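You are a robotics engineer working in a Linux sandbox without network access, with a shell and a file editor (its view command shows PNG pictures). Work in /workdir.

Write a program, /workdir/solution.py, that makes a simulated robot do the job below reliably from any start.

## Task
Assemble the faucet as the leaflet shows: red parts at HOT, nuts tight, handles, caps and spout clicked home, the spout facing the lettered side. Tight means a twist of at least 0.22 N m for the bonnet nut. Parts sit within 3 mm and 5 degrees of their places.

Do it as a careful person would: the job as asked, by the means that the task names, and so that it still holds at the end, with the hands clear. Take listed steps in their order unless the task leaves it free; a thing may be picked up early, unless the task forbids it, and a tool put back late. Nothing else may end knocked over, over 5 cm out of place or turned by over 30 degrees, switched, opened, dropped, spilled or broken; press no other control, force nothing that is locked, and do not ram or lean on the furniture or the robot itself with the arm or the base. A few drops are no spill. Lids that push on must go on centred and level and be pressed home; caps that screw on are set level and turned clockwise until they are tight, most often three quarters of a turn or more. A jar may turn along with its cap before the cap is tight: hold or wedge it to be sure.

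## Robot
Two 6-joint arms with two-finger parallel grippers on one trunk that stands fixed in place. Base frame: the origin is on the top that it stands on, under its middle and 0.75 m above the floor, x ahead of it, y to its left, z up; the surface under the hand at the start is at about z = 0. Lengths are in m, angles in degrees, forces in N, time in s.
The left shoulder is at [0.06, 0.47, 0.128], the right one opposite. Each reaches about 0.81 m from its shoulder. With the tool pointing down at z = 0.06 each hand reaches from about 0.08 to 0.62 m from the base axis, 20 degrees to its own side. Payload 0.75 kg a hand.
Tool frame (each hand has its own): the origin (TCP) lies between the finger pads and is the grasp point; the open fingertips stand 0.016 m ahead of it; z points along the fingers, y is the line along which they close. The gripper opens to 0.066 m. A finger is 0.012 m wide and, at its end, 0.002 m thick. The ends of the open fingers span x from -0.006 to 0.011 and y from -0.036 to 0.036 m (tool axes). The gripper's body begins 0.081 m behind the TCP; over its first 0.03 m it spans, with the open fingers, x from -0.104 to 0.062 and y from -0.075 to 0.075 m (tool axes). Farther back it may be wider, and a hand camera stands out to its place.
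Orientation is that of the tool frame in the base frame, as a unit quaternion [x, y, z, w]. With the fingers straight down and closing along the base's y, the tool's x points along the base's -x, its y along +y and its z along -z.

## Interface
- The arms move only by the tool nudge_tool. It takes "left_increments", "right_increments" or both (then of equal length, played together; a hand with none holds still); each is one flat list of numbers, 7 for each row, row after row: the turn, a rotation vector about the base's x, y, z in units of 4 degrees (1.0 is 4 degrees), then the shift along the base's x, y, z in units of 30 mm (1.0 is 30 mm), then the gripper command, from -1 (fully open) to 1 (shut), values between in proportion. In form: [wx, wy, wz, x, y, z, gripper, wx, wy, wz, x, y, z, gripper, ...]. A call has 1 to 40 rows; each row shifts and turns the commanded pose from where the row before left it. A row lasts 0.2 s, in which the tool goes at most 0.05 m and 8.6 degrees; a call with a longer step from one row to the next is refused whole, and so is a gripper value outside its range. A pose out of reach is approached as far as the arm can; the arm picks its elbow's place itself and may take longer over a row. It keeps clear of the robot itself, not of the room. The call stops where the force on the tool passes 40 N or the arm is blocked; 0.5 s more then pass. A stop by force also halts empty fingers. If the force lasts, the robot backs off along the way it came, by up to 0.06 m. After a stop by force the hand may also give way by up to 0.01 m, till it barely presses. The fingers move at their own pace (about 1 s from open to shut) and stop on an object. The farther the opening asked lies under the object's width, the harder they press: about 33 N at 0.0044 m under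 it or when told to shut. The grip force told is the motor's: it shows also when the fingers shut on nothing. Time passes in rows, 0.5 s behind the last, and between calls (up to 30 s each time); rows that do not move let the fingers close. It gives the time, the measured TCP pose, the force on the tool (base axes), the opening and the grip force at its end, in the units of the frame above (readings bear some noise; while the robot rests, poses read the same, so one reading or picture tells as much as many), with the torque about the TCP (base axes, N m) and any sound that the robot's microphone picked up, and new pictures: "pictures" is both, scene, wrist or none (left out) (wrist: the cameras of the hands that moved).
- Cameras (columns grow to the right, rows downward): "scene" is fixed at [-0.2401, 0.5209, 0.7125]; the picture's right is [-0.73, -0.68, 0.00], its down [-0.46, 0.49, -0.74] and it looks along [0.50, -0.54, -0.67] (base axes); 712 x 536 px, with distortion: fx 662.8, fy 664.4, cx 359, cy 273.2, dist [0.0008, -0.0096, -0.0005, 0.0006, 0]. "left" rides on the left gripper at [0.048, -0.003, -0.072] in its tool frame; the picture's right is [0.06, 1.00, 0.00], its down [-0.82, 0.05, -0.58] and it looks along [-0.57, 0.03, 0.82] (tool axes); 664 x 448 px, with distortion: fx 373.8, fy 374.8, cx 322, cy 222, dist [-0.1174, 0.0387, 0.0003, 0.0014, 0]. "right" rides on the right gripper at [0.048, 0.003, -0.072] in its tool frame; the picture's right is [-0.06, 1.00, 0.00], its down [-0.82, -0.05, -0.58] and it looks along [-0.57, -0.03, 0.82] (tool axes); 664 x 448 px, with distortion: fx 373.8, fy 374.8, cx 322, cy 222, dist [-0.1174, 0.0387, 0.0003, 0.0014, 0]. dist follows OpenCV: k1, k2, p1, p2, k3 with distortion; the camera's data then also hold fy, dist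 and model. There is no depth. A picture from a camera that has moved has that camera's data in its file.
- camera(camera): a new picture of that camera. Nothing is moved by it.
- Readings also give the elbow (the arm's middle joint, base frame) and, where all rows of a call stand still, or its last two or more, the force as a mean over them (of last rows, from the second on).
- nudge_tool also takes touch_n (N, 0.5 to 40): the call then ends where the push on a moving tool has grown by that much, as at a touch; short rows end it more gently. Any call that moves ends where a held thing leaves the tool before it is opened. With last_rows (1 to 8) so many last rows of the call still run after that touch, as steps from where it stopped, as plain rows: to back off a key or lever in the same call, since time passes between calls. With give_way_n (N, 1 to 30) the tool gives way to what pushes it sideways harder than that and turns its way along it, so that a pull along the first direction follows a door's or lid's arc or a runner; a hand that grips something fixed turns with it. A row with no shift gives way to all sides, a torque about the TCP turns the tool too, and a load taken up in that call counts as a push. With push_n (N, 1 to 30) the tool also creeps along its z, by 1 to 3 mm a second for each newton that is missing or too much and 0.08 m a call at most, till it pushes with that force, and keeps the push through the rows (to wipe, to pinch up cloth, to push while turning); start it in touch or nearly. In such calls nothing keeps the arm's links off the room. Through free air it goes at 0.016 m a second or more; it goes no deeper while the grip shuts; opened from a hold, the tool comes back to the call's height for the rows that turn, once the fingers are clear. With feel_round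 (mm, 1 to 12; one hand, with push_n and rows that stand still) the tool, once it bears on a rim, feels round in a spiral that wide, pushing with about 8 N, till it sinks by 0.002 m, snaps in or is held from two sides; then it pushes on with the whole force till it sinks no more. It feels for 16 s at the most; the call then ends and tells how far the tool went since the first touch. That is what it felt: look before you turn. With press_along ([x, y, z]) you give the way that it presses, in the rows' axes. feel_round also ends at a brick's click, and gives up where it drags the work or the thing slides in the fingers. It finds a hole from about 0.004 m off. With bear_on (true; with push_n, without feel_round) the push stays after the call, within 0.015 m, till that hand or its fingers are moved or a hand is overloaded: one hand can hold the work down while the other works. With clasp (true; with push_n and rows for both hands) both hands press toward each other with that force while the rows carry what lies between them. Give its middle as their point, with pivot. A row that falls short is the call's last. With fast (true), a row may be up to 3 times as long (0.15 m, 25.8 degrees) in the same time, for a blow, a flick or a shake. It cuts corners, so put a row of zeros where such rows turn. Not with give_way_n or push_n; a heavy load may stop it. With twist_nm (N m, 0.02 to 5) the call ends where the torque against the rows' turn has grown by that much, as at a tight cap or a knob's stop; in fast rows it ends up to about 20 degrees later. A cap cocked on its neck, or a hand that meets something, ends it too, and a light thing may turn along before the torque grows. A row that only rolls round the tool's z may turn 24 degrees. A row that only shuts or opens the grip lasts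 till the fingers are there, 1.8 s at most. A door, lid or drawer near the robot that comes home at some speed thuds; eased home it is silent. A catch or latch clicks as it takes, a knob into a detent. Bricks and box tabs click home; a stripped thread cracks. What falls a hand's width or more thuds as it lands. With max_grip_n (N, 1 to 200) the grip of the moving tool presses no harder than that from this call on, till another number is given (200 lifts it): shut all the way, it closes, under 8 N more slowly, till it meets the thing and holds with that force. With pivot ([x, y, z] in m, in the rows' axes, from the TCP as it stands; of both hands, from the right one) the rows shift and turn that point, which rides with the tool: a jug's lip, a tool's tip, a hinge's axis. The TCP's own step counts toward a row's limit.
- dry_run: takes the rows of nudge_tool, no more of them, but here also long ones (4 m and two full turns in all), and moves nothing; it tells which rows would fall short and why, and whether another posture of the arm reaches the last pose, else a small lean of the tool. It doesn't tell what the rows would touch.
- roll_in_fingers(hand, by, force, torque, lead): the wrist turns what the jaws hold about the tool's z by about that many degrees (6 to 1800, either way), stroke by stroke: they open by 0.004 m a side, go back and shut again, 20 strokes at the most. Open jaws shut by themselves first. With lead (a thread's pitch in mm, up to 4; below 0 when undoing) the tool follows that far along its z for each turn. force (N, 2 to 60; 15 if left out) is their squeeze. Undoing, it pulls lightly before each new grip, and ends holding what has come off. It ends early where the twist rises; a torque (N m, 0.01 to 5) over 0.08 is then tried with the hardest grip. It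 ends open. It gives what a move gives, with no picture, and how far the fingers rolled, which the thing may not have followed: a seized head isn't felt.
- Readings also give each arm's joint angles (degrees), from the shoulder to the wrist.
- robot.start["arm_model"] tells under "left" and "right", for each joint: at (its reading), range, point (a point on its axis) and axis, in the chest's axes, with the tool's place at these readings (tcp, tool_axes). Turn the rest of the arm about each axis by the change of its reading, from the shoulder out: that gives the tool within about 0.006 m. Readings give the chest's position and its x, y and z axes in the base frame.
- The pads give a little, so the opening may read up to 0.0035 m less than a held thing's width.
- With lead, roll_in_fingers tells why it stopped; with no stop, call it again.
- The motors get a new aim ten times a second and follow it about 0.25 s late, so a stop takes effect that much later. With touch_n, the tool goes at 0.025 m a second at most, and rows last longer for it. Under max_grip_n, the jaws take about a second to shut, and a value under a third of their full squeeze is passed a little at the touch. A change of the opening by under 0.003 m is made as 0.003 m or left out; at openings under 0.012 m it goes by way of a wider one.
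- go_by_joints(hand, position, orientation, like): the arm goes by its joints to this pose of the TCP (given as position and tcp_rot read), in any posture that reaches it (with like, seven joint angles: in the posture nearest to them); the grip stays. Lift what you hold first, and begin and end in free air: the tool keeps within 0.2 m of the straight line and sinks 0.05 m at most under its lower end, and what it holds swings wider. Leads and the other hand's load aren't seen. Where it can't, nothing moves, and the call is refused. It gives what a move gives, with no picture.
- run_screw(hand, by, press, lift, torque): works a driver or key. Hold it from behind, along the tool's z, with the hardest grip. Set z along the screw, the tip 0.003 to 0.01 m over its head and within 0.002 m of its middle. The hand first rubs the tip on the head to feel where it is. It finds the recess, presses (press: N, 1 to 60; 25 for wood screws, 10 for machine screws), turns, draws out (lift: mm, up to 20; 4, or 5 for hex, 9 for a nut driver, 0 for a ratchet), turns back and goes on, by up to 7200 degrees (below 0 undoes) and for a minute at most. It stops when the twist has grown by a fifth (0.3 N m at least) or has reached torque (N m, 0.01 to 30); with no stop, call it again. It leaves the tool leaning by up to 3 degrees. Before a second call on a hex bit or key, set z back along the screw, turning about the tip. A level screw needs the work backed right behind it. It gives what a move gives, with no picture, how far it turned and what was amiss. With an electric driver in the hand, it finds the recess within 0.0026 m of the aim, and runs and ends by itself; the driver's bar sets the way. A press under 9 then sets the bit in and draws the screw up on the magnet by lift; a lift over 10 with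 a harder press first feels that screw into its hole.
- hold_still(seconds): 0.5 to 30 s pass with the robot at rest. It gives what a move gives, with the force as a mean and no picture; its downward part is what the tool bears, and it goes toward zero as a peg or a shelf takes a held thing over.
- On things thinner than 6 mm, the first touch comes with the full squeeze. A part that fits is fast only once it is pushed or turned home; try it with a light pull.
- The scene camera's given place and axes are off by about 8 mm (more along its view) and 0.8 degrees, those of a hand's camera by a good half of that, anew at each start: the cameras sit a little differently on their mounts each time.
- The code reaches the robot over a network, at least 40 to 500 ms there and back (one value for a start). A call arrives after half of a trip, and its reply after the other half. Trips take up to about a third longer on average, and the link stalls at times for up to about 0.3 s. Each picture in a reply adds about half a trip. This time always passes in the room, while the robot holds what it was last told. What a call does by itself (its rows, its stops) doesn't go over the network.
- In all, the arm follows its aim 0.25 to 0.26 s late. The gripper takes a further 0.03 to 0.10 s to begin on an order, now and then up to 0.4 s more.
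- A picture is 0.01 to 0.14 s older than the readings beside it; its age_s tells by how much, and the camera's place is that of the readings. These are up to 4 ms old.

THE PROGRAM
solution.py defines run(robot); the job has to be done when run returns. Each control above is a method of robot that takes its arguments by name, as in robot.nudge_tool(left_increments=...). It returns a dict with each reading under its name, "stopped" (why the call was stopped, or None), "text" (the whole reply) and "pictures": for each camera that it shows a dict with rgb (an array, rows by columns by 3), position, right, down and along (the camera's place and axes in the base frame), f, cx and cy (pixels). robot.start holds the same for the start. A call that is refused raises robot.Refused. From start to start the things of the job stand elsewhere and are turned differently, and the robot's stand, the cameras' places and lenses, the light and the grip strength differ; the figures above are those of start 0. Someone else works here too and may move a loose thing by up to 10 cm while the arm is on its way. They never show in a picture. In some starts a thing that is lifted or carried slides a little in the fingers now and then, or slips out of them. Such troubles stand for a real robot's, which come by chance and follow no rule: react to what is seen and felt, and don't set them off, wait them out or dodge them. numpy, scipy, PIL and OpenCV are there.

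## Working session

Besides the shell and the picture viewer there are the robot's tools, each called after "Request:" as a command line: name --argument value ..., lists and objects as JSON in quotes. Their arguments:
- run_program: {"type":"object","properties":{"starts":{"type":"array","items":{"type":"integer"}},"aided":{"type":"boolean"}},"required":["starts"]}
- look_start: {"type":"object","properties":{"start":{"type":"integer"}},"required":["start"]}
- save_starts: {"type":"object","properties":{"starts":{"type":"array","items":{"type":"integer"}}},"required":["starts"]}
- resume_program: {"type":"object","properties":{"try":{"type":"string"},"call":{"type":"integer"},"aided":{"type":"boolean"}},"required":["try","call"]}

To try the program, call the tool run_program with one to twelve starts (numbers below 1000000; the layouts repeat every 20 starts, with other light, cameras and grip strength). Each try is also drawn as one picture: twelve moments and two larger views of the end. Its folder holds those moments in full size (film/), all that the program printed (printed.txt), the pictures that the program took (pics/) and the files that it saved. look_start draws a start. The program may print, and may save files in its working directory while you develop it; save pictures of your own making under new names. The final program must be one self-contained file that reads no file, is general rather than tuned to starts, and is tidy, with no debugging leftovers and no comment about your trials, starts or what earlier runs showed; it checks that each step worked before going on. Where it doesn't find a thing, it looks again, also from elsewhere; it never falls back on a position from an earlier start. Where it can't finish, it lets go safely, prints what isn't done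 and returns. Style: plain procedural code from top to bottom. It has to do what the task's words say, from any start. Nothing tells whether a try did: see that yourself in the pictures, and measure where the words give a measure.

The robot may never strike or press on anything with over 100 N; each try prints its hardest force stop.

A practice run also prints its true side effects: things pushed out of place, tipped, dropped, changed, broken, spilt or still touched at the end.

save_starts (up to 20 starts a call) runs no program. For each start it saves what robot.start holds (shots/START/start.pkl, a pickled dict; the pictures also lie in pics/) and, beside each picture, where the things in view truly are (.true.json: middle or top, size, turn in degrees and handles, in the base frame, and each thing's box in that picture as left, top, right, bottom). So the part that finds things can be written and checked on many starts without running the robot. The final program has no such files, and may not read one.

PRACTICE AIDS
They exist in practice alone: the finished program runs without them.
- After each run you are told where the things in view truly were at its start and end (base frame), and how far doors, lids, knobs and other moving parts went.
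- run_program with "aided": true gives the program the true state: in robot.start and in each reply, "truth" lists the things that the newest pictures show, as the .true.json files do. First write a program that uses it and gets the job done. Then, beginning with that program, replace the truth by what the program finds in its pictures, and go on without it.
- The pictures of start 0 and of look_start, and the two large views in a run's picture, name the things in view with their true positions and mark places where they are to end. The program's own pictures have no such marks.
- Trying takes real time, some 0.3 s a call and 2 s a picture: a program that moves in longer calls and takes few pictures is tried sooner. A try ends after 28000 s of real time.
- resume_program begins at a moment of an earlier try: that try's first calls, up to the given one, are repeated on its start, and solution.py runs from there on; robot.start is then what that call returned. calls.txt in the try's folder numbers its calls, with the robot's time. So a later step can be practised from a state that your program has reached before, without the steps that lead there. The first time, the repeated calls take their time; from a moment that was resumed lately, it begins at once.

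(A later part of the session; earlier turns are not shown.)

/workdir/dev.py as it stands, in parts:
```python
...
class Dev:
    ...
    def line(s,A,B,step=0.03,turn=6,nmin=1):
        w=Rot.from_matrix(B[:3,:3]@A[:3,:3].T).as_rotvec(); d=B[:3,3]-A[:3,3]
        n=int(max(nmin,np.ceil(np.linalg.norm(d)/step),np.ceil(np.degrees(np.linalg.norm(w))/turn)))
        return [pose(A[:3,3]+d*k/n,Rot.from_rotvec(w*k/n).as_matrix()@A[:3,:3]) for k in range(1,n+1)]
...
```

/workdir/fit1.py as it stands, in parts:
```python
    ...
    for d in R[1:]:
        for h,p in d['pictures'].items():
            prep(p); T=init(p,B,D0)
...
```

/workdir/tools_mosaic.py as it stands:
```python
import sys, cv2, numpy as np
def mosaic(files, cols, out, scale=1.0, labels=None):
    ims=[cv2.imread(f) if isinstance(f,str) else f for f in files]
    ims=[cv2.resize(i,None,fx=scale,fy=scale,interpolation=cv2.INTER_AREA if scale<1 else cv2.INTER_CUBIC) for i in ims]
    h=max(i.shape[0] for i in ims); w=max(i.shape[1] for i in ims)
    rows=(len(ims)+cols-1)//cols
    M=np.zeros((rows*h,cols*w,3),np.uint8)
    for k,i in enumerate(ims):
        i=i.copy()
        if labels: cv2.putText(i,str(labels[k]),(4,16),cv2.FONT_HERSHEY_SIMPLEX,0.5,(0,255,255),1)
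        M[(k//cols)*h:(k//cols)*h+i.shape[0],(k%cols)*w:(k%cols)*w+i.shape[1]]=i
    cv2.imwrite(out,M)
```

```bash
cd /workdir; mkdir -p src; cat > src/10_geom.py <<'E'
from types import SimpleNamespace

import cv2
import numpy as np
from scipy.spatial.transform import Rotation

MM = 0.001
UP = np.array([0.0, 0.0, 1.0])
HANDS = ("left", "right")
SIDE = {"left": 1, "right": -1}
S = SimpleNamespace()  # what the program knows about the robot and the work


class GiveUp(Exception):
    """A step cannot be finished."""


# ---------------------------------------------------------------- geometry

def unit(v):
    v = np.asarray(v, float)
    return v / (np.linalg.norm(v, axis=-1, keepdims=True) + 1e-12)


def spin(axis, degrees):
    """Rotation matrix about an axis."""
    x, y, z = unit(axis)
    k = np.array([[0, -z, y], [z, 0, -x], [-y, x, 0]])
    a = np.radians(degrees)
    return np.eye(3) + np.sin(a) * k + (1 - np.cos(a)) * k @ k


def pose(position, rotation=np.eye(3)):
    T = np.eye(4)
    T[:3, :3], T[:3, 3] = rotation, position
    return T


def inverse(T):
    return pose(-T[:3, :3].T @ T[:3, 3], T[:3, :3].T)


def apply(T, points):
    return np.asarray(points) @ T[:3, :3].T + T[:3, 3]


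def shifted(T, offset):
    return pose(T[:3, 3] + offset, T[:3, :3])


def twist(x):
    """Pose from a shift and a rotation vector."""
    return pose(x[:3], Rotation.from_rotvec(x[3:]).as_matrix())


def difference(A, B):
    """Shift and rotation vector, in base axes, that lead from pose A to pose B."""
    return np.r_[B[:3, 3] - A[:3, 3], Rotation.from_matrix(B[:3, :3] @ A[:3, :3].T).as_rotvec()]


def nudged(T, x):
    """T shifted, and turned about its own origin, in base axes."""
    return pose(T[:3, 3] + x[:3], Rotation.from_rotvec(x[3:]).as_matrix() @ T[:3, :3])


def angle(a, b):
    return np.degrees(np.arccos(np.clip(unit(a) @ unit(b), -1, 1)))


def swing(a, b):
    """The smallest rotation that turns direction a into direction b."""
    axis = np.cross(a, b)
    if np.linalg.norm(axis) < 1e-9:
        axis = np.cross(a, [0.3, 0.9, 0.1])
    return spin(axis, angle(a, b))


def heading(v):
    return np.degrees(np.arctan2(v[1], v[0]))


def wrapped(degrees, period=360.0):
    return (degrees + period / 2) % period - period / 2


def facing(yaw, pitch=0.0):
    """Tool pointing down with its camera looking along yaw; pitch raises the fingers that way."""
    return spin(UP, yaw) @ spin([0, 1, 0], 180.0 - pitch)


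E
cat > src/20_arm.py <<'E'
# ---------------------------------------------------------------- the arms

JOINTS = [0, 1, 3, 4, 5, 6]
LAG = np.radians([0.2, 0.95, 0.35, 0.2, 0.28, 0.15])  # how far each joint trails its command
OPEN = 0.066


def load_arm(start, hand):
    """Joint axes, limits and camera mount of one arm, with an empty calibration."""
    model, chest = start["arm_model"][hand], np.array(start["chest position"])
    axes = unit(np.array(model["axis"])[JOINTS])
    tool = Rotation.from_matrix(np.array(model["tool_axes"]).T).as_matrix()
    cross = np.array([[[0, -z, y], [z, 0, -x], [-y, x, 0]] for x, y, z in axes])
    picture = start["pictures"][hand]
    camera = np.array([picture["right"], picture["down"], picture["along"]]).T
    arm = SimpleNamespace(
        zero=np.radians(model["at"])[JOINTS], limits=np.radians(model["range"])[JOINTS],
        points=np.array(model["point"])[JOINTS] + chest, axes=axes, cross=cross, square=cross @ cross,
        tool=pose(np.array(model["tcp"]) + chest, tool), error=np.zeros(12), lead=np.zeros(6),
        opening=OPEN, held=None)
    arm.q = arm.zero.copy()
    arm.mount = inverse(arm.tool) @ pose(picture["position"], Rotation.from_matrix(camera).as_matrix())
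    return arm


def forward(hand, q):
    """Tool pose at joint angles q, and a point on and the direction of each joint's axis."""
    arm = S.arm[hand]
    a = (q - arm.zero)[:, None, None]
    turns = np.eye(3) + np.sin(a) * arm.cross + (1 - np.cos(a)) * arm.square
    R, t = np.eye(3), np.zeros(3)
    points, axes = np.empty((6, 3)), np.empty((6, 3))
    for i in range(6):
        points[i], axes[i] = R @ arm.points[i] + t, R @ arm.axes[i]
        R = R @ turns[i]
        t = points[i] - R @ arm.points[i]
    return pose(t, R) @ arm.tool, points, axes


def jacobian(T, points, axes):
    return np.r_[np.cross(axes, T[:3, 3] - points).T, axes.T]


def tool_pose(hand, q=None):
    """Where the tool truly is when the joints read q."""
    arm = S.arm[hand]
    return forward(hand, (arm.q if q is None else q) + arm.error[:6])[0]


def camera_mount(hand):
    arm = S.arm[hand]
    return arm.mount @ twist(arm.error[6:])


def solve_arm(hand, T, near):
    """Joint readings near the given ones that truly put the tool at T; None if there are none."""
    arm = S.arm[hand]
    q = near + arm.error[:6]
    for _ in range(25):
        F, points, axes = forward(hand, q)
        miss = difference(F, T)
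        if np.abs(miss).max() < 2e-5:
            q = q - arm.error[:6]
            inside = (q > arm.limits[:, 0] + 0.05) & (q < arm.limits[:, 1] - 0.05)
            return q if inside.all() and q[2] > np.radians(20) else None
        J = jacobian(F, points, axes)
        step = np.linalg.solve(J.T @ J + 1e-5 * np.eye(6), J.T @ miss)
        q = q + step * min(1.0, 0.5 / np.abs(step).max())
    return None


def posture(hand, T):
    """Joint readings for T with the elbow up and the wrist not flipped; None if out of reach."""
    arm = S.arm[hand]
    out = T[:3, 3] - 0.2 * T[:3, 2] - arm.points[1]
    if np.linalg.norm(out) > 0.597:
        return None
    bearing = heading(out) * arm.axes[0, 2]
    q = np.radians([bearing, 15.0, 80.0, 0.0, 85.0, 0.0])
    F = forward(hand, q)[0]
    across = swing(F[:3, 2], T[:3, 2]) @ F[:3, :3]
    q[5] = np.arctan2(across[:, 1] @ T[:3, 0], across[:, 0] @ T[:3, 0]) * np.sign(arm.axes[5] @ arm.tool[:3, 2])
    q = solve_arm(hand, T, q)
    return q if q is not None and q[4] > np.radians(15) else None


def take_readings(reply):
    """Refine each arm's rounded joint angles with its finer position reading."""
    S.reply = reply
    for hand, arm in S.arm.items():
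        q = np.radians(reply[hand + "_joint angles"])[JOINTS]
        T = pose(reply[hand + "_position"], Rotation.from_quat(reply[hand + "_tcp_rot"]).as_matrix())
        F, points, axes = forward(hand, q)
        J, weight = jacobian(F, points, axes), np.array([30.0, 30.0, 30.0, 0.7, 0.7, 0.7])
        arm.q = q + np.linalg.solve(J.T * weight @ J + np.eye(6), J.T * weight @ difference(F, T))
        arm.width = reply[hand + "_grip_width"]


def play(hand, path, loaded=False, **options):
    """Run a list of joint readings as rows, each command leading its joint by the friction lag."""
    arm = S.arm[hand]
    grip = float(np.clip(1 - 2 * arm.opening / OPEN, -1, 1))
    reply = S.reply
    for first in range(0, len(path), 40):
        rows, lead, q = [], arm.lead, arm.q if first == 0 else path[first - 1]
        before = forward(hand, q + lead)[0]
        for goal in path[first:first + 40]:
            if not loaded:
                lead = np.clip(lead + 8 * (goal - q), -LAG, LAG)
            after = forward(hand, goal + lead)[0]
            step = difference(before, after)
            rows += [*(np.degrees(step[3:]) / 4), *(step[:3] / 0.03), grip]
            before, q = after, goal
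        reply = S.robot.nudge_tool(**{hand + "_increments": [float(x) for x in rows]}, **options)
        take_readings(reply)
        arm.lead = q + lead - arm.q if loaded else np.clip(q + lead - arm.q, -LAG, LAG)
        if reply["stopped"]:
            arm.lead = np.zeros(6)
            break
    return reply


def straight(hand, A, B, near, step=0.03, turn=6.0):
    """Joint readings along the straight line from pose A to pose B; None if it leaves the reach."""
    d = difference(A, B)
    count = int(max(1, np.ceil(np.linalg.norm(d[:3]) / step), np.ceil(np.degrees(np.linalg.norm(d[3:])) / turn)))
    path = []
    for k in range(1, count + 1):
        near = solve_arm(hand, nudged(A, d * k / count), near)
        if near is None:
            return None
        path.append(near)
    return path


def glide(hand, T, step=0.02, turn=5.0, **options):
    """Move the tool in a straight line to T."""
    path = straight(hand, tool_pose(hand), T, S.arm[hand].q, step, turn)
    if path is None:
        raise GiveUp("a place is out of the %s arm's reach" % hand)
    return play(hand, path, **options)


def settle(hand, T, within=0.7 * MM, height=2 * MM, point=np.zeros(3), tries=7):
    """Correct the pose until the given point of the tool lies where T puts it."""
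    arm = S.arm[hand]
    for _ in range(tries):
        now = tool_pose(hand)
        miss = apply(T, point) - apply(now, point)
        lean = np.degrees(np.linalg.norm(difference(now, T)[3:]))
        goal = solve_arm(hand, T, arm.q)
        if goal is None or (np.hypot(*miss[:2]) < within and abs(miss[2]) < height and lean < 1.0):
            break
        change = goal - arm.q
        change[np.abs(change) < np.radians(0.04)] = 0.0
        play(hand, [arm.q + change])
    return np.hypot(*(apply(T, point) - apply(tool_pose(hand), point))[:2])


def set_fingers(hand, opening, **options):
    """Open or shut the fingers with the arm at rest."""
    arm = S.arm[hand]
    arm.opening = opening
    return play(hand, [arm.q] * 2, loaded=True, **options)


E
cat > src/30_see.py <<'E'
# ---------------------------------------------------------------- pictures and edges

ANY = (0.0, 0.0, 0.0)  # an edge whose colours on either side are not known
FINGER = np.array([[-1.39, -0.07, 16.36], [6.0, -0.07, 16.35], [-25.48, 6.73, -50.05],
                   [8.54, 1.85, 16.0], [16.06, 18.78, -21.79]]) * MM


def project(view, points):
    """Pixels at which the view's camera sees points of the base frame."""
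    X = (np.asarray(points) - view.camera[:3, 3]) @ view.camera[:3, :3]
    depth = np.maximum(X[..., 2], 1e-3)
    x, y = X[..., 0] / depth, X[..., 1] / depth
    k1, k2, p1, p2, k3 = view.dist
    r = np.minimum(x * x + y * y, 2.0)
    gain = 1 + r * (k1 + r * (k2 + r * k3))
    x, y = x * gain + 2 * p1 * x * y + p2 * (r + 2 * x * x), y * gain + p1 * (r + 2 * y * y) + 2 * p2 * x * y
    return np.stack([view.K[0, 0] * x + view.K[0, 2], view.K[1, 1] * y + view.K[1, 2]], -1)


def on_level(view, pixels, z):
    """Where the rays through these pixels meet the level z."""
    flat = cv2.undistortPointsIter(np.asarray(pixels, float).reshape(-1, 1, 2), view.K, view.dist,
                                   None, None, (3, 20, 1e-7)).reshape(-1, 2)
    rays = np.c_[flat, np.ones(len(flat))] @ view.camera[:3, :3].T
    return view.camera[:3, 3] + rays * ((z - view.camera[2, 3]) / np.minimum(rays[:, 2], -1e-3))[:, None]


def sample(image, pixels):
    grid = pixels.reshape(len(pixels), -1, 2).astype(np.float32)
    values = cv2.remap(image, grid[..., 0], grid[..., 1], cv2.INTER_LINEAR, borderMode=cv2.BORDER_REPLICATE)
    return values.reshape(pixels.shape[:-1] + image.shape[2:])


def in_sight(view, pixels):
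    """Which pixels lie in the picture and are not covered by the fingers or what they hold."""
    rows, columns = view.covered.shape
    u = np.clip(np.rint(pixels[..., 0]).astype(int), 0, columns - 1)
    v = np.clip(np.rint(pixels[..., 1]).astype(int), 0, rows - 1)
    return view.covered[v, u] == 0


def place_camera(view):
    """Set the view's camera pose and the fingers' outline from the present calibration."""
    view.tool = tool_pose(view.hand, view.q)
    view.camera = view.tool @ camera_mount(view.hand)
    view.covered = np.full(view.lab.shape[:2], 255, np.uint8)
    view.covered[4:-4, 4:-4] = 0
    tip, corner, inner, outer_tip, outer = FINGER
    beyond = outer + 0.45 * (outer - outer_tip)
    outline = np.array([inner + 0.3 * (inner - tip), tip, corner, outer_tip, beyond,
                        [0.021, 0.06, -0.043], [0.0, 0.06, -0.075]])
    dense = np.concatenate([np.linspace(a, b, 12) for a, b in zip(outline, np.roll(outline, -1, 0))])
    for side in (1, -1):
        pixels = project(view, apply(view.tool, (dense + [0, view.width / 2, 0]) * [1, side, 1]))
        polygon = [np.rint(np.clip(pixels, -2000, 2000)).astype(np.int32)]
        cv2.fillPoly(view.covered, polygon, 255)
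        cv2.polylines(view.covered, polygon, True, 255, 7)
    return view


def make_view(hand, picture):
    smooth = cv2.GaussianBlur(picture["rgb"].astype(np.float32) / 255, (0, 0), 0.8)
    K = np.array([[picture["f"], 0, picture["cx"]], [0, picture["fy"], picture["cy"]], [0, 0, 1]])
    arm = S.arm[hand]
    return place_camera(SimpleNamespace(hand=hand, q=arm.q.copy(), width=arm.width, K=K,
                                        dist=np.array(picture["dist"], float),
                                        lab=cv2.cvtColor(smooth, cv2.COLOR_RGB2Lab)))


def look(hand):
    """A new picture from a hand's camera, taken at rest."""
    reply = play(hand, [S.arm[hand].q], loaded=True, pictures="wrist")
    pictures = reply["pictures"] if hand in reply["pictures"] else S.robot.camera(camera=hand)["pictures"]
    return make_view(hand, pictures[hand])


def line_edge(a, b, count, outward, colour):
    """Rows of [point, tangent, outward direction, change of Lab colour going outward] along a line."""
    a, b = np.array(a, float), np.array(b, float)
    points = a + ((np.arange(count) + 0.5) / count)[:, None] * (b - a)
    return np.c_[points, np.tile([*unit(b - a), *outward, *colour], (count, 1))]


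def ring_edge(centre, radius, count, colour):
    """The same round a level circle."""
    a = np.arange(count) * 2 * np.pi / count
    out = np.c_[np.cos(a), np.sin(a), 0 * a]
    return np.c_[centre + radius * out, -out[:, 1], out[:, 0], 0 * a, out, np.tile(colour, (count, 1))]


def carried(T, edges):
    R = T[:3, :3].T
    return np.c_[apply(T, edges[:, :3]), edges[:, 3:6] @ R, edges[:, 6:9] @ R, edges[:, 9:]]


def edge_pixels(view, edges):
    """Pixels of edge points and their outward normals in the picture."""
    pixels = project(view, edges[:, :3])
    along = unit(project(view, edges[:, :3] + 1e-4 * edges[:, 3:6]) - pixels)
    normals = np.c_[-along[:, 1], along[:, 0]]
    outward = project(view, edges[:, :3] + 1e-4 * edges[:, 6:9]) - pixels
    return pixels, normals * np.where((outward * normals).sum(1) < 0, -1, 1)[:, None]


def match_edges(view, edges, reach, masked=True):
    """Look for each edge point along its normal, up to reach pixels away."""
    pixels, normals = edge_pixels(view, edges)
    rows, columns = view.covered.shape
    inside = (pixels > 4).all(1) & (pixels < [columns - 5, rows - 5]).all(1)
    seen = in_sight(view, pixels) if masked else inside
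    edges, pixels, normals = edges[seen], pixels[seen], normals[seen]
    if len(edges) == 0:
        return SimpleNamespace(points=np.zeros((0, 3)), pixels=pixels, normals=normals, weight=np.zeros(0), tried=0)
    s = np.arange(-reach - 1, reach + 1.01, 0.5)
    along = np.c_[-normals[:, 1], normals[:, 0]]
    grid = (pixels[:, None, None] + s[None, :, None, None] * normals[:, None, None]
            + np.array([-1.0, 0.0, 1.0])[None, None, :, None] * along[:, None, None])
    profile = sample(view.lab, grid).mean(2)
    change, s = profile[:, 2:] - profile[:, :-2], s[1:-1]
    colour = edges[:, None, 9:]
    strength = np.where(colour.any(2), (change * colour).sum(2), np.linalg.norm(change, axis=2))
    a, b, c = strength[:, :-2], strength[:, 1:-1], strength[:, 2:]
    merit = np.where((b >= a) & (b >= c), np.sqrt(np.maximum(b, 0)), 0) * np.exp(-0.7 * (s[1:-1] / reach) ** 2)
    k, i = merit.argmax(1), np.arange(len(edges))
    a, b, c = a[i, k], b[i, k], c[i, k]
    offset = s[k + 1] + 0.25 * (a - c) / np.minimum(a - 2 * b + c, -1e-6)
    found = pixels + np.clip(offset, -reach, reach)[:, None] * normals
    good = (merit[i, k] > 0) & (b > 1.2) & (in_sight(view, found) | (not masked))
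    return SimpleNamespace(points=edges[good, :3], pixels=found[good], normals=normals[good],
                           weight=np.minimum(b[good] / 4, 1.0), tried=len(edges))


def misfit(view, match, points, scale):
    """Distances in pixels of points from their edges, the gradients of these, and robust weights."""
    pixels = project(view, points)
    residual = ((pixels - match.pixels) * match.normals).sum(1)
    moved = project(view, points[None] + 1e-5 * np.eye(3)[:, None])
    gradient = ((moved - pixels) * match.normals).sum(2).T / 1e-5
    return residual, gradient, match.weight / (1 + (residual / scale) ** 2)


E
cat > src/40_body.py <<'E'
# ---------------------------------------------------------------- the faucet body and the calibration

BLOCK = np.array([55.0, 140.0, 41.8]) * MM  # half width, half length, height
PLATE = 56.5 * MM
BOSS = {"hot": np.array([0, 101.7, 75.7]) * MM, "middle": np.array([0, 0, 80.0]) * MM,
        "cold": np.array([0, -101.7, 75.7]) * MM}  # the middle of each mouth, in the body's frame
LABEL = np.array([[-51.0, 71.6], [-31.8, 71.6], [-31.8, 131.8], [-51.0, 131.8]]) * MM
ARM_DOUBT = np.r_[np.radians([1.5, 0.8, 0.8, 4.0, 2.0, 2.0]), [4 * MM] * 3, np.radians([0.45] * 3)]


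def body_edges(eye):
    """Edges of the body that show from this point, both in the body's frame."""
    always, far, near = [], [], []
    for side, colour in ((1, (0, -0.8, 0.6)), (-1, (0, 0, 1))):
        corners = np.c_[LABEL * [1, side], [BLOCK[2]] * 4]
        for a, b in zip(corners, np.roll(corners, -1, 0)):
            count = int(np.linalg.norm(b - a) / (3.5 * MM))
            always.append(line_edge(a, b, count, unit(a + b - 2 * corners.mean(0)), colour))
        x, y, z = (BLOCK - 0.5 * MM) * [side, side, 1]
        far.append(line_edge((x, -0.13, z), (x, 0.13, z), 40, (side, 0, 0), (0.8, -0.6, 0)))
        far.append(line_edge((-0.048, y, z), (0.048, y, z), 16, (0, side, 0), (0.8, -0.6, 0)))
        x = side * 27.5 * MM
        far.append(line_edge((x, -0.075, PLATE), (x, 0.075, PLATE), 30, (side, 0, 0), (0, 0.7, 0.7)))
    for name, mouth in BOSS.items():
        outer, bore, lip, depth = np.array((13.93, 9.3, 10.43, 1.4) if name == "middle" else (14.35, 10.39, 11.35, 1.2)) * MM
        if not S.mounted[name]:
            far.append(ring_edge(mouth, outer, 32, (0, 0, -1)))
            far.append(ring_edge(mouth - depth * UP, bore, 32, (0.7, 0, 0.7)))
            near.append(ring_edge(mouth, lip, 32, (0.7, 0, 0.7)))
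    edges = np.concatenate(always)
    for group, side in ((far, -1), (near, 1)):
        for edge in group:
            edges = np.r_[edges, edge[side * (unit(eye - edge[:, :3]) * edge[:, 6:9]).sum(1) > 0.03]]
    return edges


def match_body(view, body, reach):
    """Body edges found in the view, with their points in the body's frame."""
    edges = body_edges(apply(inverse(body), view.camera[:3, 3]))
    match = match_edges(view, carried(body, edges), reach)
    match.points = apply(inverse(body), match.points)
    return match


def match_fingers(view, reach):
    """Finger edges found in the view, with their points in the tool's frame."""
    edges = []
    for side in (1, -1):
        tip, corner, inner, outer_tip, outer = (FINGER + [0, view.width / 2, 0]) * [1, side, 1]
        edges += [line_edge(tip + 0.15 * (corner - tip), corner + 0.15 * (tip - corner), 8, (0, -side, 0), (1, 0, 0)),
                  line_edge(tip + 0.05 * (inner - tip), inner, 24, (0, -side, 0), (1, 0, 0)),
                  line_edge(outer_tip + 0.05 * (outer - outer_tip), outer, 24, (0.8, 0.6 * side, 0.3), (1, 0, 0))]
    match = match_edges(view, carried(view.tool, np.concatenate(edges)), reach, masked=False)
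    match.points = apply(inverse(view.tool), match.points)
    return match


def label_guess(view):
    """A rough pose of the body from the HOT and COLD labels in a view; None if neither shows whole."""
    a, b = view.lab[..., 1], view.lab[..., 2]
    found = []
    for side, mask in ((1, (a > 26) & (a > 1.15 * b)), (-1, b < -14)):
        mask = cv2.morphologyEx(mask.astype(np.uint8), cv2.MORPH_CLOSE, np.ones((3, 3), np.uint8))
        for contour in cv2.findContours(mask, cv2.RETR_EXTERNAL, cv2.CHAIN_APPROX_NONE)[0]:
            if cv2.contourArea(contour) < 200:
                continue
            outline = (on_level(view, contour[:, 0], BLOCK[2])[:, :2] / MM).astype(np.float32)
            centre, (short, long), yaw = cv2.minAreaRect(outline)
            if short > long:
                short, long, yaw = long, short, yaw + 90
            filled = cv2.contourArea(cv2.convexHull(outline)) / (short * long + 1e-9)
            if 52 < long < 72 and 15 < short < 25 and filled > 0.88:
                found.append((side, np.array(centre) * MM, wrapped(yaw, 180)))
    if not found:
        return None
    R = spin(UP, np.median([yaw for _, _, yaw in found]))
    origins = [centre - R[:2, :2] @ (LABEL.mean(0) * [1, side]) for side, centre, _ in found]
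    return pose([*np.median(origins, 0), 0.0], R)


def fit_body(view, body, reaches):
    """Fit the body, free in all six ways, to one view; gives the last match and its good share."""
    start = body
    doubt = np.array([0.02] * 3 + [0.1] * 3)
    for reach in reaches:
        match = match_body(view, body, reach)
        for _ in range(4):
            points = apply(body, match.points)
            r, g, w = misfit(view, match, points, max(0.6, reach / 5))
            J = np.c_[g, np.cross(points - body[:3, 3], g)]
            step = np.linalg.solve(J.T * w @ J + np.diag(doubt ** -2), J.T * w @ r + difference(start, body) / doubt ** 2)
            body = nudged(body, -step)
    return match, (np.abs(r) < 1.0).sum() / max(match.tried, 1)


def adjust():
    """Solve for joint offsets, camera mounts and the body's place from all edges matched so far."""
    for scale in (30, 10, 4, 2, 1, 0.7, 0.7):
        H, g = np.zeros((27, 27)), np.zeros(27)
        for k, hand in enumerate(HANDS):
            own = slice(12 * k, 12 * k + 12)
            H[own, own] += np.diag(ARM_DOUBT ** -2)
            g[own] += S.arm[hand].error / ARM_DOUBT ** 2
        H[24:, 24:] += np.eye(3)
        for view in S.calibration:
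            first = 12 * HANDS.index(view.hand)
            tool, joints, axes = forward(view.hand, view.q + S.arm[view.hand].error[:6])
            view.camera = tool @ camera_mount(view.hand)
            for match, frame in ((view.body, S.body), (view.fingers, tool)):
                if match is None:
                    continue
                points = apply(frame, match.points)
                r, d, w = misfit(view, match, points, scale)
                J = np.zeros((len(r), 27))
                lever = np.cross(points - view.camera[:3, 3], d)
                J[:, first + 6:first + 12] = -np.c_[d @ view.camera[:3, :3], lever @ view.camera[:3, :3]]
                if frame is S.body:
                    J[:, first:first + 6] = -(np.cross(axes[:, None], points[None] - joints[:, None]) * d).sum(2).T
                    J[:, 24:] = np.c_[d[:, :2], np.cross(points - frame[:3, 3], d)[:, 2]]
                H += 0.2 * J.T * w @ J
                g += 0.2 * J.T * w @ r
        step = -np.linalg.solve(H, g)
        for k, hand in enumerate(HANDS):
            S.arm[hand].error += step[12 * k:12 * k + 12]
        S.body = nudged(S.body, np.r_[step[24:26], 0, 0, 0, step[26]])


def calibrate_fingers(view):
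    """Place the hand's camera on its mount from the outline of the empty fingers."""
    view.body = None
    S.calibration.append(view)
    for reach in (45, 30, 15, 8, 4):
        view.fingers = match_fingers(view, reach)
        adjust()
        place_camera(view)


def calibrate_body(view):
    """Add a view of the body to the calibration if its edges can be matched."""
    guesses = [guess for guess in (label_guess(view), S.body if S.body_seen else None) if guess is not None]
    fits = [fit_body(view, guess, (14, 10, 7, 5, 3, 3)) + (guess,) for guess in guesses]
    if not fits:
        return False
    match, share, guess = max(fits, key=lambda fit: fit[1])
    if share < 0.6 or len(match.points) < 70:
        return False
    if not S.body_seen:
        S.body, S.body_seen = guess, True
    view.body, view.fingers = match, match_fingers(view, 4)
    S.calibration.append(view)
    adjust()
    return True


def refine_calibration():
    """Match all calibration views anew from the joint solution and solve again."""
    for reach in (5, 3):
        for view in S.calibration:
            place_camera(view)
            view.fingers = match_fingers(view, reach)
            if view.body is not None:
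                view.body = match_body(view, S.body, reach)
        adjust()


E
cat > build.sh <<'E'
#!/bin/bash
cd /workdir; cat src/[0-9]*.py > prog.py
E
chmod +x build.sh; ./build.sh
cat > offline.py <<'E'
import pickle,glob,numpy as np,cv2,time
import prog as P
from prog import *
from tools_mosaic import mosaic
np.set_printoptions(precision=2,suppress=True,linewidth=170)
def recs(run): return [dict(pickle.load(open(f,'rb')),file=f) for f in sorted(glob.glob(f'/workdir/runs/{run}/rec/*.pkl'))]
def init(start):
    S.arm={h:load_arm(start,h) for h in HANDS}; take_readings(start); S.calibration=[]; S.body=np.eye(4); S.body_seen=False; S.mounted={k:[] for k in BOSS}
def viewof(d,h=None):
    h=h or [k for k in d['pictures'] if k!='scene'][0]
    take_readings(d); v=make_view(h,d['pictures'][h]); v.rgb=d['pictures'][h]['rgb']; return v
def show(v,pts=(),scale=1,box=None,cols=((0,255,0),(0,0,255),(255,0,255),(255,255,0)),gamma=1):
    rgb=v.rgb if hasattr(v,'rgb') else (cv2.cvtColor(v.lab,cv2.COLOR_Lab2RGB)*255).astype(np.uint8)
    im=(255*(rgb[...,::-1]/255.)**gamma).astype(np.uint8); x0=y0=0
    if box is not None:
        x0,y0=int(box[0]-box[2]),int(box[1]-box[2]); im=cv2.warpAffine(im,np.float32([[1,0,-x0],[0,1,-y0]]),(2*int(box[2]),2*int(box[2])))
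    im=cv2.resize(im,None,fx=scale,fy=scale,interpolation=cv2.INTER_CUBIC)
    for k,Q in enumerate(pts):
        for u,w in Q:
            if abs(u)<3000 and abs(w)<3000: cv2.circle(im,(int(round((u-x0+.5)*scale-.5)),int(round((w-y0+.5)*scale-.5))),1,cols[k%len(cols)],-1)
    return im[::-1,::-1].copy()
def calib_str():
    return ' | '.join(f"{h[0]} {np.degrees(a.error[:6]).round(1)} {(a.error[6:9]*1e3).round(1)} {np.degrees(a.error[9:]).round(1)}" for h,a in S.arm.items())+f" body {(S.body[:2,3]*1e3).round(1)} {heading(S.body[:3,0]):.2f}"
E
python3 - <<'E'
from offline import *
for run in ['003_start0','003_start2','003_start6','003_start11']:
    R=recs(run); t=time.time()
    for sub in (R[1:],R[1:6]+R[21:26]):
        init(R[0])
        for h in HANDS: calibrate_fingers(viewof(R[0],h))
        ok=[calibrate_body(viewof(d)) for d in sub]; refine_calibration()
        print(run,sum(ok),calib_str(),round(time.time()-t))
v=[viewof(R[k]) for k in (1,4,6,8)]
mosaic([show(x,[np.argwhere(cv2.Canny(x.covered,1,2))[::3,::-1]],gamma=.6) for x in v],4,'tmp/a.png',.7)
E
```

```text
003_start0 40 l [-1.1 -0.1  0.1  1.8  0.6  0.2] [ 1.3 -1.4  0.3] [0.3 0.3 0.5] | r [-1.4 -0.4  0.3  3.4  0.  -2.7] [-4.4 -0.1 -5.6] [-0.8 -0.6 -0.1] body [261.5 -19.1] -0.06 4
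003_start0 10 l [-0.9  0.  -0.3  1.7  0.8  0.4] [ 1.4 -1.3  0.4] [0.4 0.2 0.5] | r [-1.3 -0.6  0.6  3.3  0.  -2.6] [-4.5 -0.  -5.5] [-0.8 -0.5 -0.1] body [260.8 -20.1] -0.05 5
003_start2 40 l [-1.8 -0.5  0.5  2.4  1.9 -1. ] [-0.4  1.7 -0.4] [ 0.5  0.3 -0.1] | r [-0.4 -0.3  0.3  2.3 -1.7  0.4] [3.2 4.5 3.1] [ 0.1 -0.1 -0. ] body [311.5 -67.4] 0.72 5
003_start2 10 l [-1.9 -0.5  0.6  2.3  1.9 -1. ] [-0.3  1.5 -0.3] [ 0.4  0.3 -0.1] | r [-0.5 -0.1  0.1  2.4 -1.7  0.2] [3.3 4.5 3.1] [ 0.1 -0.1 -0. ] body [312.5 -66.6] 0.76 5
003_start6 40 l [-1.5 -0.1  0.2  4.2 -0.1 -1.1] [-4.   3.8 -8.1] [-0.1  0.2 -0.5] | r [ 1.9  1.1 -0.6 -6.2 -0.5  1.6] [-1.7 -0.5 -2. ] [ 0.  -0.1 -0.1] body [322.1  32.8] 0.97 4
003_start6 10 l [-1.6 -0.   0.   4.2 -0.1 -1. ] [-3.9  4.  -8.1] [-0.   0.1 -0.5] | r [ 2.   1.2 -0.6 -6.4 -0.5  1.4] [-1.8 -0.6 -2. ] [-0.1  0.  -0.1] body [323.2  33. ] 1.12 5
003_start11 39 l [ 1.   0.4 -0.4 -2.1  1.4  0.7] [ 4.   2.4 -4.9] [ 0.2  0.6 -0. ] | r [-0.1 -0.1  0.1 -0.2  2.   0.7] [ 0.6 -4.  -3.1] [-0.2  0.3 -0. ] body [ 303.4 -120.5] -0.25 4
003_start11 10 l [ 1.1  0.6 -0.8 -2.4  1.6  0.8] [ 4.1  2.3 -4.9] [ 0.1  0.5 -0.1] | r [-0.2 -0.1  0.1 -0.1  2.   0.6] [ 0.8 -4.1 -3. ] [-0.2  0.2 -0. ] body [ 304.2 -121.2] -0.32 5
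```

View /workdir/tmp/a.png

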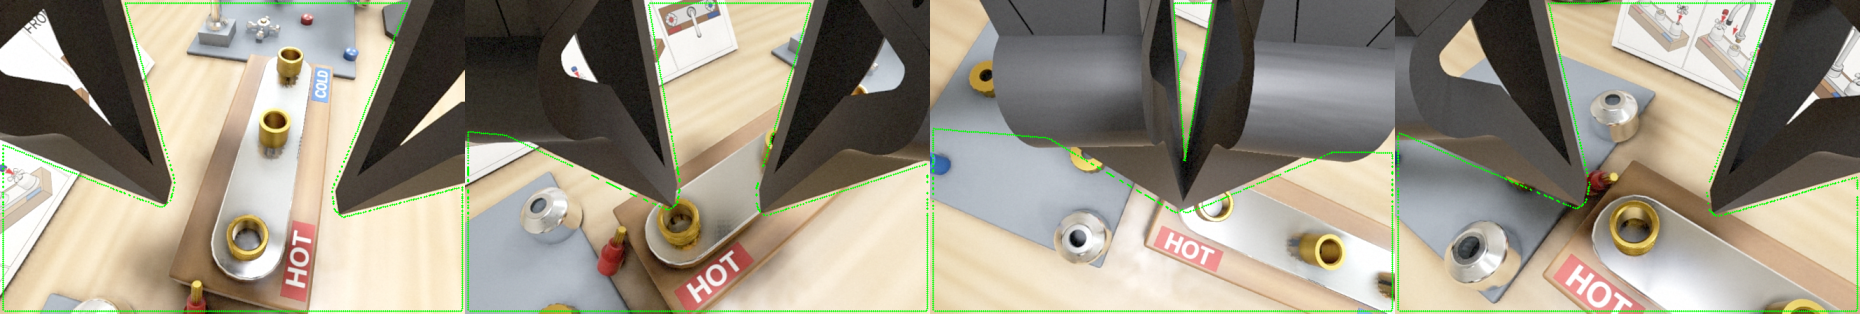

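```bash
cd /workdir; cat build.sh; wc -l src/*; cat src/10_geom.py src/20_arm.py
```

```text
#!/bin/bash
cd /workdir; cat src/[0-9]*.py > prog.py
   90 src/10_geom.py
  166 src/20_arm.py
  141 src/30_see.py
  165 src/40_body.py
  562 total
from types import SimpleNamespace

import cv2
import numpy as np
from scipy.spatial.transform import Rotation

MM = 0.001
UP = np.array([0.0, 0.0, 1.0])
HANDS = ("left", "right")
SIDE = {"left": 1, "right": -1}
S = SimpleNamespace()  # what the program knows about the robot and the work


class GiveUp(Exception):
    """A step cannot be finished."""


# ---------------------------------------------------------------- geometry

def unit(v):
    v = np.asarray(v, float)
    return v / (np.linalg.norm(v, axis=-1, keepdims=True) + 1e-12)


def spin(axis, degrees):
    """Rotation matrix about an axis."""
    x, y, z = unit(axis)
    k = np.array([[0, -z, y], [z, 0, -x], [-y, x, 0]])
    a = np.radians(degrees)
    return np.eye(3) + np.sin(a) * k + (1 - np.cos(a)) * k @ k


def pose(position, rotation=np.eye(3)):
    T = np.eye(4)
    T[:3, :3], T[:3, 3] = rotation, position
    return T


def inverse(T):
    return pose(-T[:3, :3].T @ T[:3, 3], T[:3, :3].T)


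def apply(T, points):
    return np.asarray(points) @ T[:3, :3].T + T[:3, 3]


def shifted(T, offset):
    return pose(T[:3, 3] + offset, T[:3, :3])


def twist(x):
    """Pose from a shift and a rotation vector."""
    return pose(x[:3], Rotation.from_rotvec(x[3:]).as_matrix())


def difference(A, B):
    """Shift and rotation vector, in base axes, that lead from pose A to pose B."""
    return np.r_[B[:3, 3] - A[:3, 3], Rotation.from_matrix(B[:3, :3] @ A[:3, :3].T).as_rotvec()]


def nudged(T, x):
    """T shifted, and turned about its own origin, in base axes."""
    return pose(T[:3, 3] + x[:3], Rotation.from_rotvec(x[3:]).as_matrix() @ T[:3, :3])


def angle(a, b):
    return np.degrees(np.arccos(np.clip(unit(a) @ unit(b), -1, 1)))


def swing(a, b):
    """The smallest rotation that turns direction a into direction b."""
    axis = np.cross(a, b)
    if np.linalg.norm(axis) < 1e-9:
        axis = np.cross(a, [0.3, 0.9, 0.1])
    return spin(axis, angle(a, b))


def heading(v):
    return np.degrees(np.arctan2(v[1], v[0]))


def wrapped(degrees, period=360.0):
    return (degrees + period / 2) % period - period / 2


def facing(yaw, pitch=0.0):
    """Tool pointing down with its camera looking along yaw; pitch raises the fingers that way."""
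    return spin(UP, yaw) @ spin([0, 1, 0], 180.0 - pitch)


# ---------------------------------------------------------------- the arms

JOINTS = [0, 1, 3, 4, 5, 6]
LAG = np.radians([0.2, 0.95, 0.35, 0.2, 0.28, 0.15])  # how far each joint trails its command
OPEN = 0.066


def load_arm(start, hand):
    """Joint axes, limits and camera mount of one arm, with an empty calibration."""
    model, chest = start["arm_model"][hand], np.array(start["chest position"])
    axes = unit(np.array(model["axis"])[JOINTS])
    tool = Rotation.from_matrix(np.array(model["tool_axes"]).T).as_matrix()
    cross = np.array([[[0, -z, y], [z, 0, -x], [-y, x, 0]] for x, y, z in axes])
    picture = start["pictures"][hand]
    camera = np.array([picture["right"], picture["down"], picture["along"]]).T
    arm = SimpleNamespace(
        zero=np.radians(model["at"])[JOINTS], limits=np.radians(model["range"])[JOINTS],
        points=np.array(model["point"])[JOINTS] + chest, axes=axes, cross=cross, square=cross @ cross,
        tool=pose(np.array(model["tcp"]) + chest, tool), error=np.zeros(12), lead=np.zeros(6),
        opening=OPEN, held=None)
    arm.q = arm.zero.copy()
    arm.mount = inverse(arm.tool) @ pose(picture["position"], Rotation.from_matrix(camera).as_matrix())
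    return arm


def forward(hand, q):
    """Tool pose at joint angles q, and a point on and the direction of each joint's axis."""
    arm = S.arm[hand]
    a = (q - arm.zero)[:, None, None]
    turns = np.eye(3) + np.sin(a) * arm.cross + (1 - np.cos(a)) * arm.square
    R, t = np.eye(3), np.zeros(3)
    points, axes = np.empty((6, 3)), np.empty((6, 3))
    for i in range(6):
        points[i], axes[i] = R @ arm.points[i] + t, R @ arm.axes[i]
        R = R @ turns[i]
        t = points[i] - R @ arm.points[i]
    return pose(t, R) @ arm.tool, points, axes


def jacobian(T, points, axes):
    return np.r_[np.cross(axes, T[:3, 3] - points).T, axes.T]


def tool_pose(hand, q=None):
    """Where the tool truly is when the joints read q."""
    arm = S.arm[hand]
    return forward(hand, (arm.q if q is None else q) + arm.error[:6])[0]


def camera_mount(hand):
    arm = S.arm[hand]
    return arm.mount @ twist(arm.error[6:])


def solve_arm(hand, T, near):
    """Joint readings near the given ones that truly put the tool at T; None if there are none."""
    arm = S.arm[hand]
    q = near + arm.error[:6]
    for _ in range(25):
        F, points, axes = forward(hand, q)
        miss = difference(F, T)
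        if np.abs(miss).max() < 2e-5:
            q = q - arm.error[:6]
            inside = (q > arm.limits[:, 0] + 0.05) & (q < arm.limits[:, 1] - 0.05)
            return q if inside.all() and q[2] > np.radians(20) else None
        J = jacobian(F, points, axes)
        step = np.linalg.solve(J.T @ J + 1e-5 * np.eye(6), J.T @ miss)
        q = q + step * min(1.0, 0.5 / np.abs(step).max())
    return None


def posture(hand, T):
    """Joint readings for T with the elbow up and the wrist not flipped; None if out of reach."""
    arm = S.arm[hand]
    out = T[:3, 3] - 0.2 * T[:3, 2] - arm.points[1]
    if np.linalg.norm(out) > 0.597:
        return None
    bearing = heading(out) * arm.axes[0, 2]
    q = np.radians([bearing, 15.0, 80.0, 0.0, 85.0, 0.0])
    F = forward(hand, q)[0]
    across = swing(F[:3, 2], T[:3, 2]) @ F[:3, :3]
    q[5] = np.arctan2(across[:, 1] @ T[:3, 0], across[:, 0] @ T[:3, 0]) * np.sign(arm.axes[5] @ arm.tool[:3, 2])
    q = solve_arm(hand, T, q)
    return q if q is not None and q[4] > np.radians(15) else None


def take_readings(reply):
    """Refine each arm's rounded joint angles with its finer position reading."""
    S.reply = reply
    for hand, arm in S.arm.items():
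        q = np.radians(reply[hand + "_joint angles"])[JOINTS]
        T = pose(reply[hand + "_position"], Rotation.from_quat(reply[hand + "_tcp_rot"]).as_matrix())
        F, points, axes = forward(hand, q)
        J, weight = jacobian(F, points, axes), np.array([30.0, 30.0, 30.0, 0.7, 0.7, 0.7])
        arm.q = q + np.linalg.solve(J.T * weight @ J + np.eye(6), J.T * weight @ difference(F, T))
        arm.width = reply[hand + "_grip_width"]


def play(hand, path, loaded=False, **options):
    """Run a list of joint readings as rows, each command leading its joint by the friction lag."""
    arm = S.arm[hand]
    grip = float(np.clip(1 - 2 * arm.opening / OPEN, -1, 1))
    reply = S.reply
    for first in range(0, len(path), 40):
        rows, lead, q = [], arm.lead, arm.q if first == 0 else path[first - 1]
        before = forward(hand, q + lead)[0]
        for goal in path[first:first + 40]:
            if not loaded:
                lead = np.clip(lead + 8 * (goal - q), -LAG, LAG)
            after = forward(hand, goal + lead)[0]
            step = difference(before, after)
            rows += [*(np.degrees(step[3:]) / 4), *(step[:3] / 0.03), grip]
            before, q = after, goal
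        reply = S.robot.nudge_tool(**{hand + "_increments": [float(x) for x in rows]}, **options)
        take_readings(reply)
        arm.lead = q + lead - arm.q if loaded else np.clip(q + lead - arm.q, -LAG, LAG)
        if reply["stopped"]:
            arm.lead = np.zeros(6)
            break
    return reply


def straight(hand, A, B, near, step=0.03, turn=6.0):
    """Joint readings along the straight line from pose A to pose B; None if it leaves the reach."""
    d = difference(A, B)
    count = int(max(1, np.ceil(np.linalg.norm(d[:3]) / step), np.ceil(np.degrees(np.linalg.norm(d[3:])) / turn)))
    path = []
    for k in range(1, count + 1):
        near = solve_arm(hand, nudged(A, d * k / count), near)
        if near is None:
            return None
        path.append(near)
    return path


def glide(hand, T, step=0.02, turn=5.0, **options):
    """Move the tool in a straight line to T."""
    path = straight(hand, tool_pose(hand), T, S.arm[hand].q, step, turn)
    if path is None:
        raise GiveUp("a place is out of the %s arm's reach" % hand)
    return play(hand, path, **options)


def settle(hand, T, within=0.7 * MM, height=2 * MM, point=np.zeros(3), tries=7):
    """Correct the pose until the given point of the tool lies where T puts it."""
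    arm = S.arm[hand]
    for _ in range(tries):
        now = tool_pose(hand)
        miss = apply(T, point) - apply(now, point)
        lean = np.degrees(np.linalg.norm(difference(now, T)[3:]))
        goal = solve_arm(hand, T, arm.q)
        if goal is None or (np.hypot(*miss[:2]) < within and abs(miss[2]) < height and lean < 1.0):
            break
        change = goal - arm.q
        change[np.abs(change) < np.radians(0.04)] = 0.0
        play(hand, [arm.q + change])
    return np.hypot(*(apply(T, point) - apply(tool_pose(hand), point))[:2])


def set_fingers(hand, opening, **options):
    """Open or shut the fingers with the arm at rest."""
    arm = S.arm[hand]
    arm.opening = opening
    return play(hand, [arm.q] * 2, loaded=True, **options)
```

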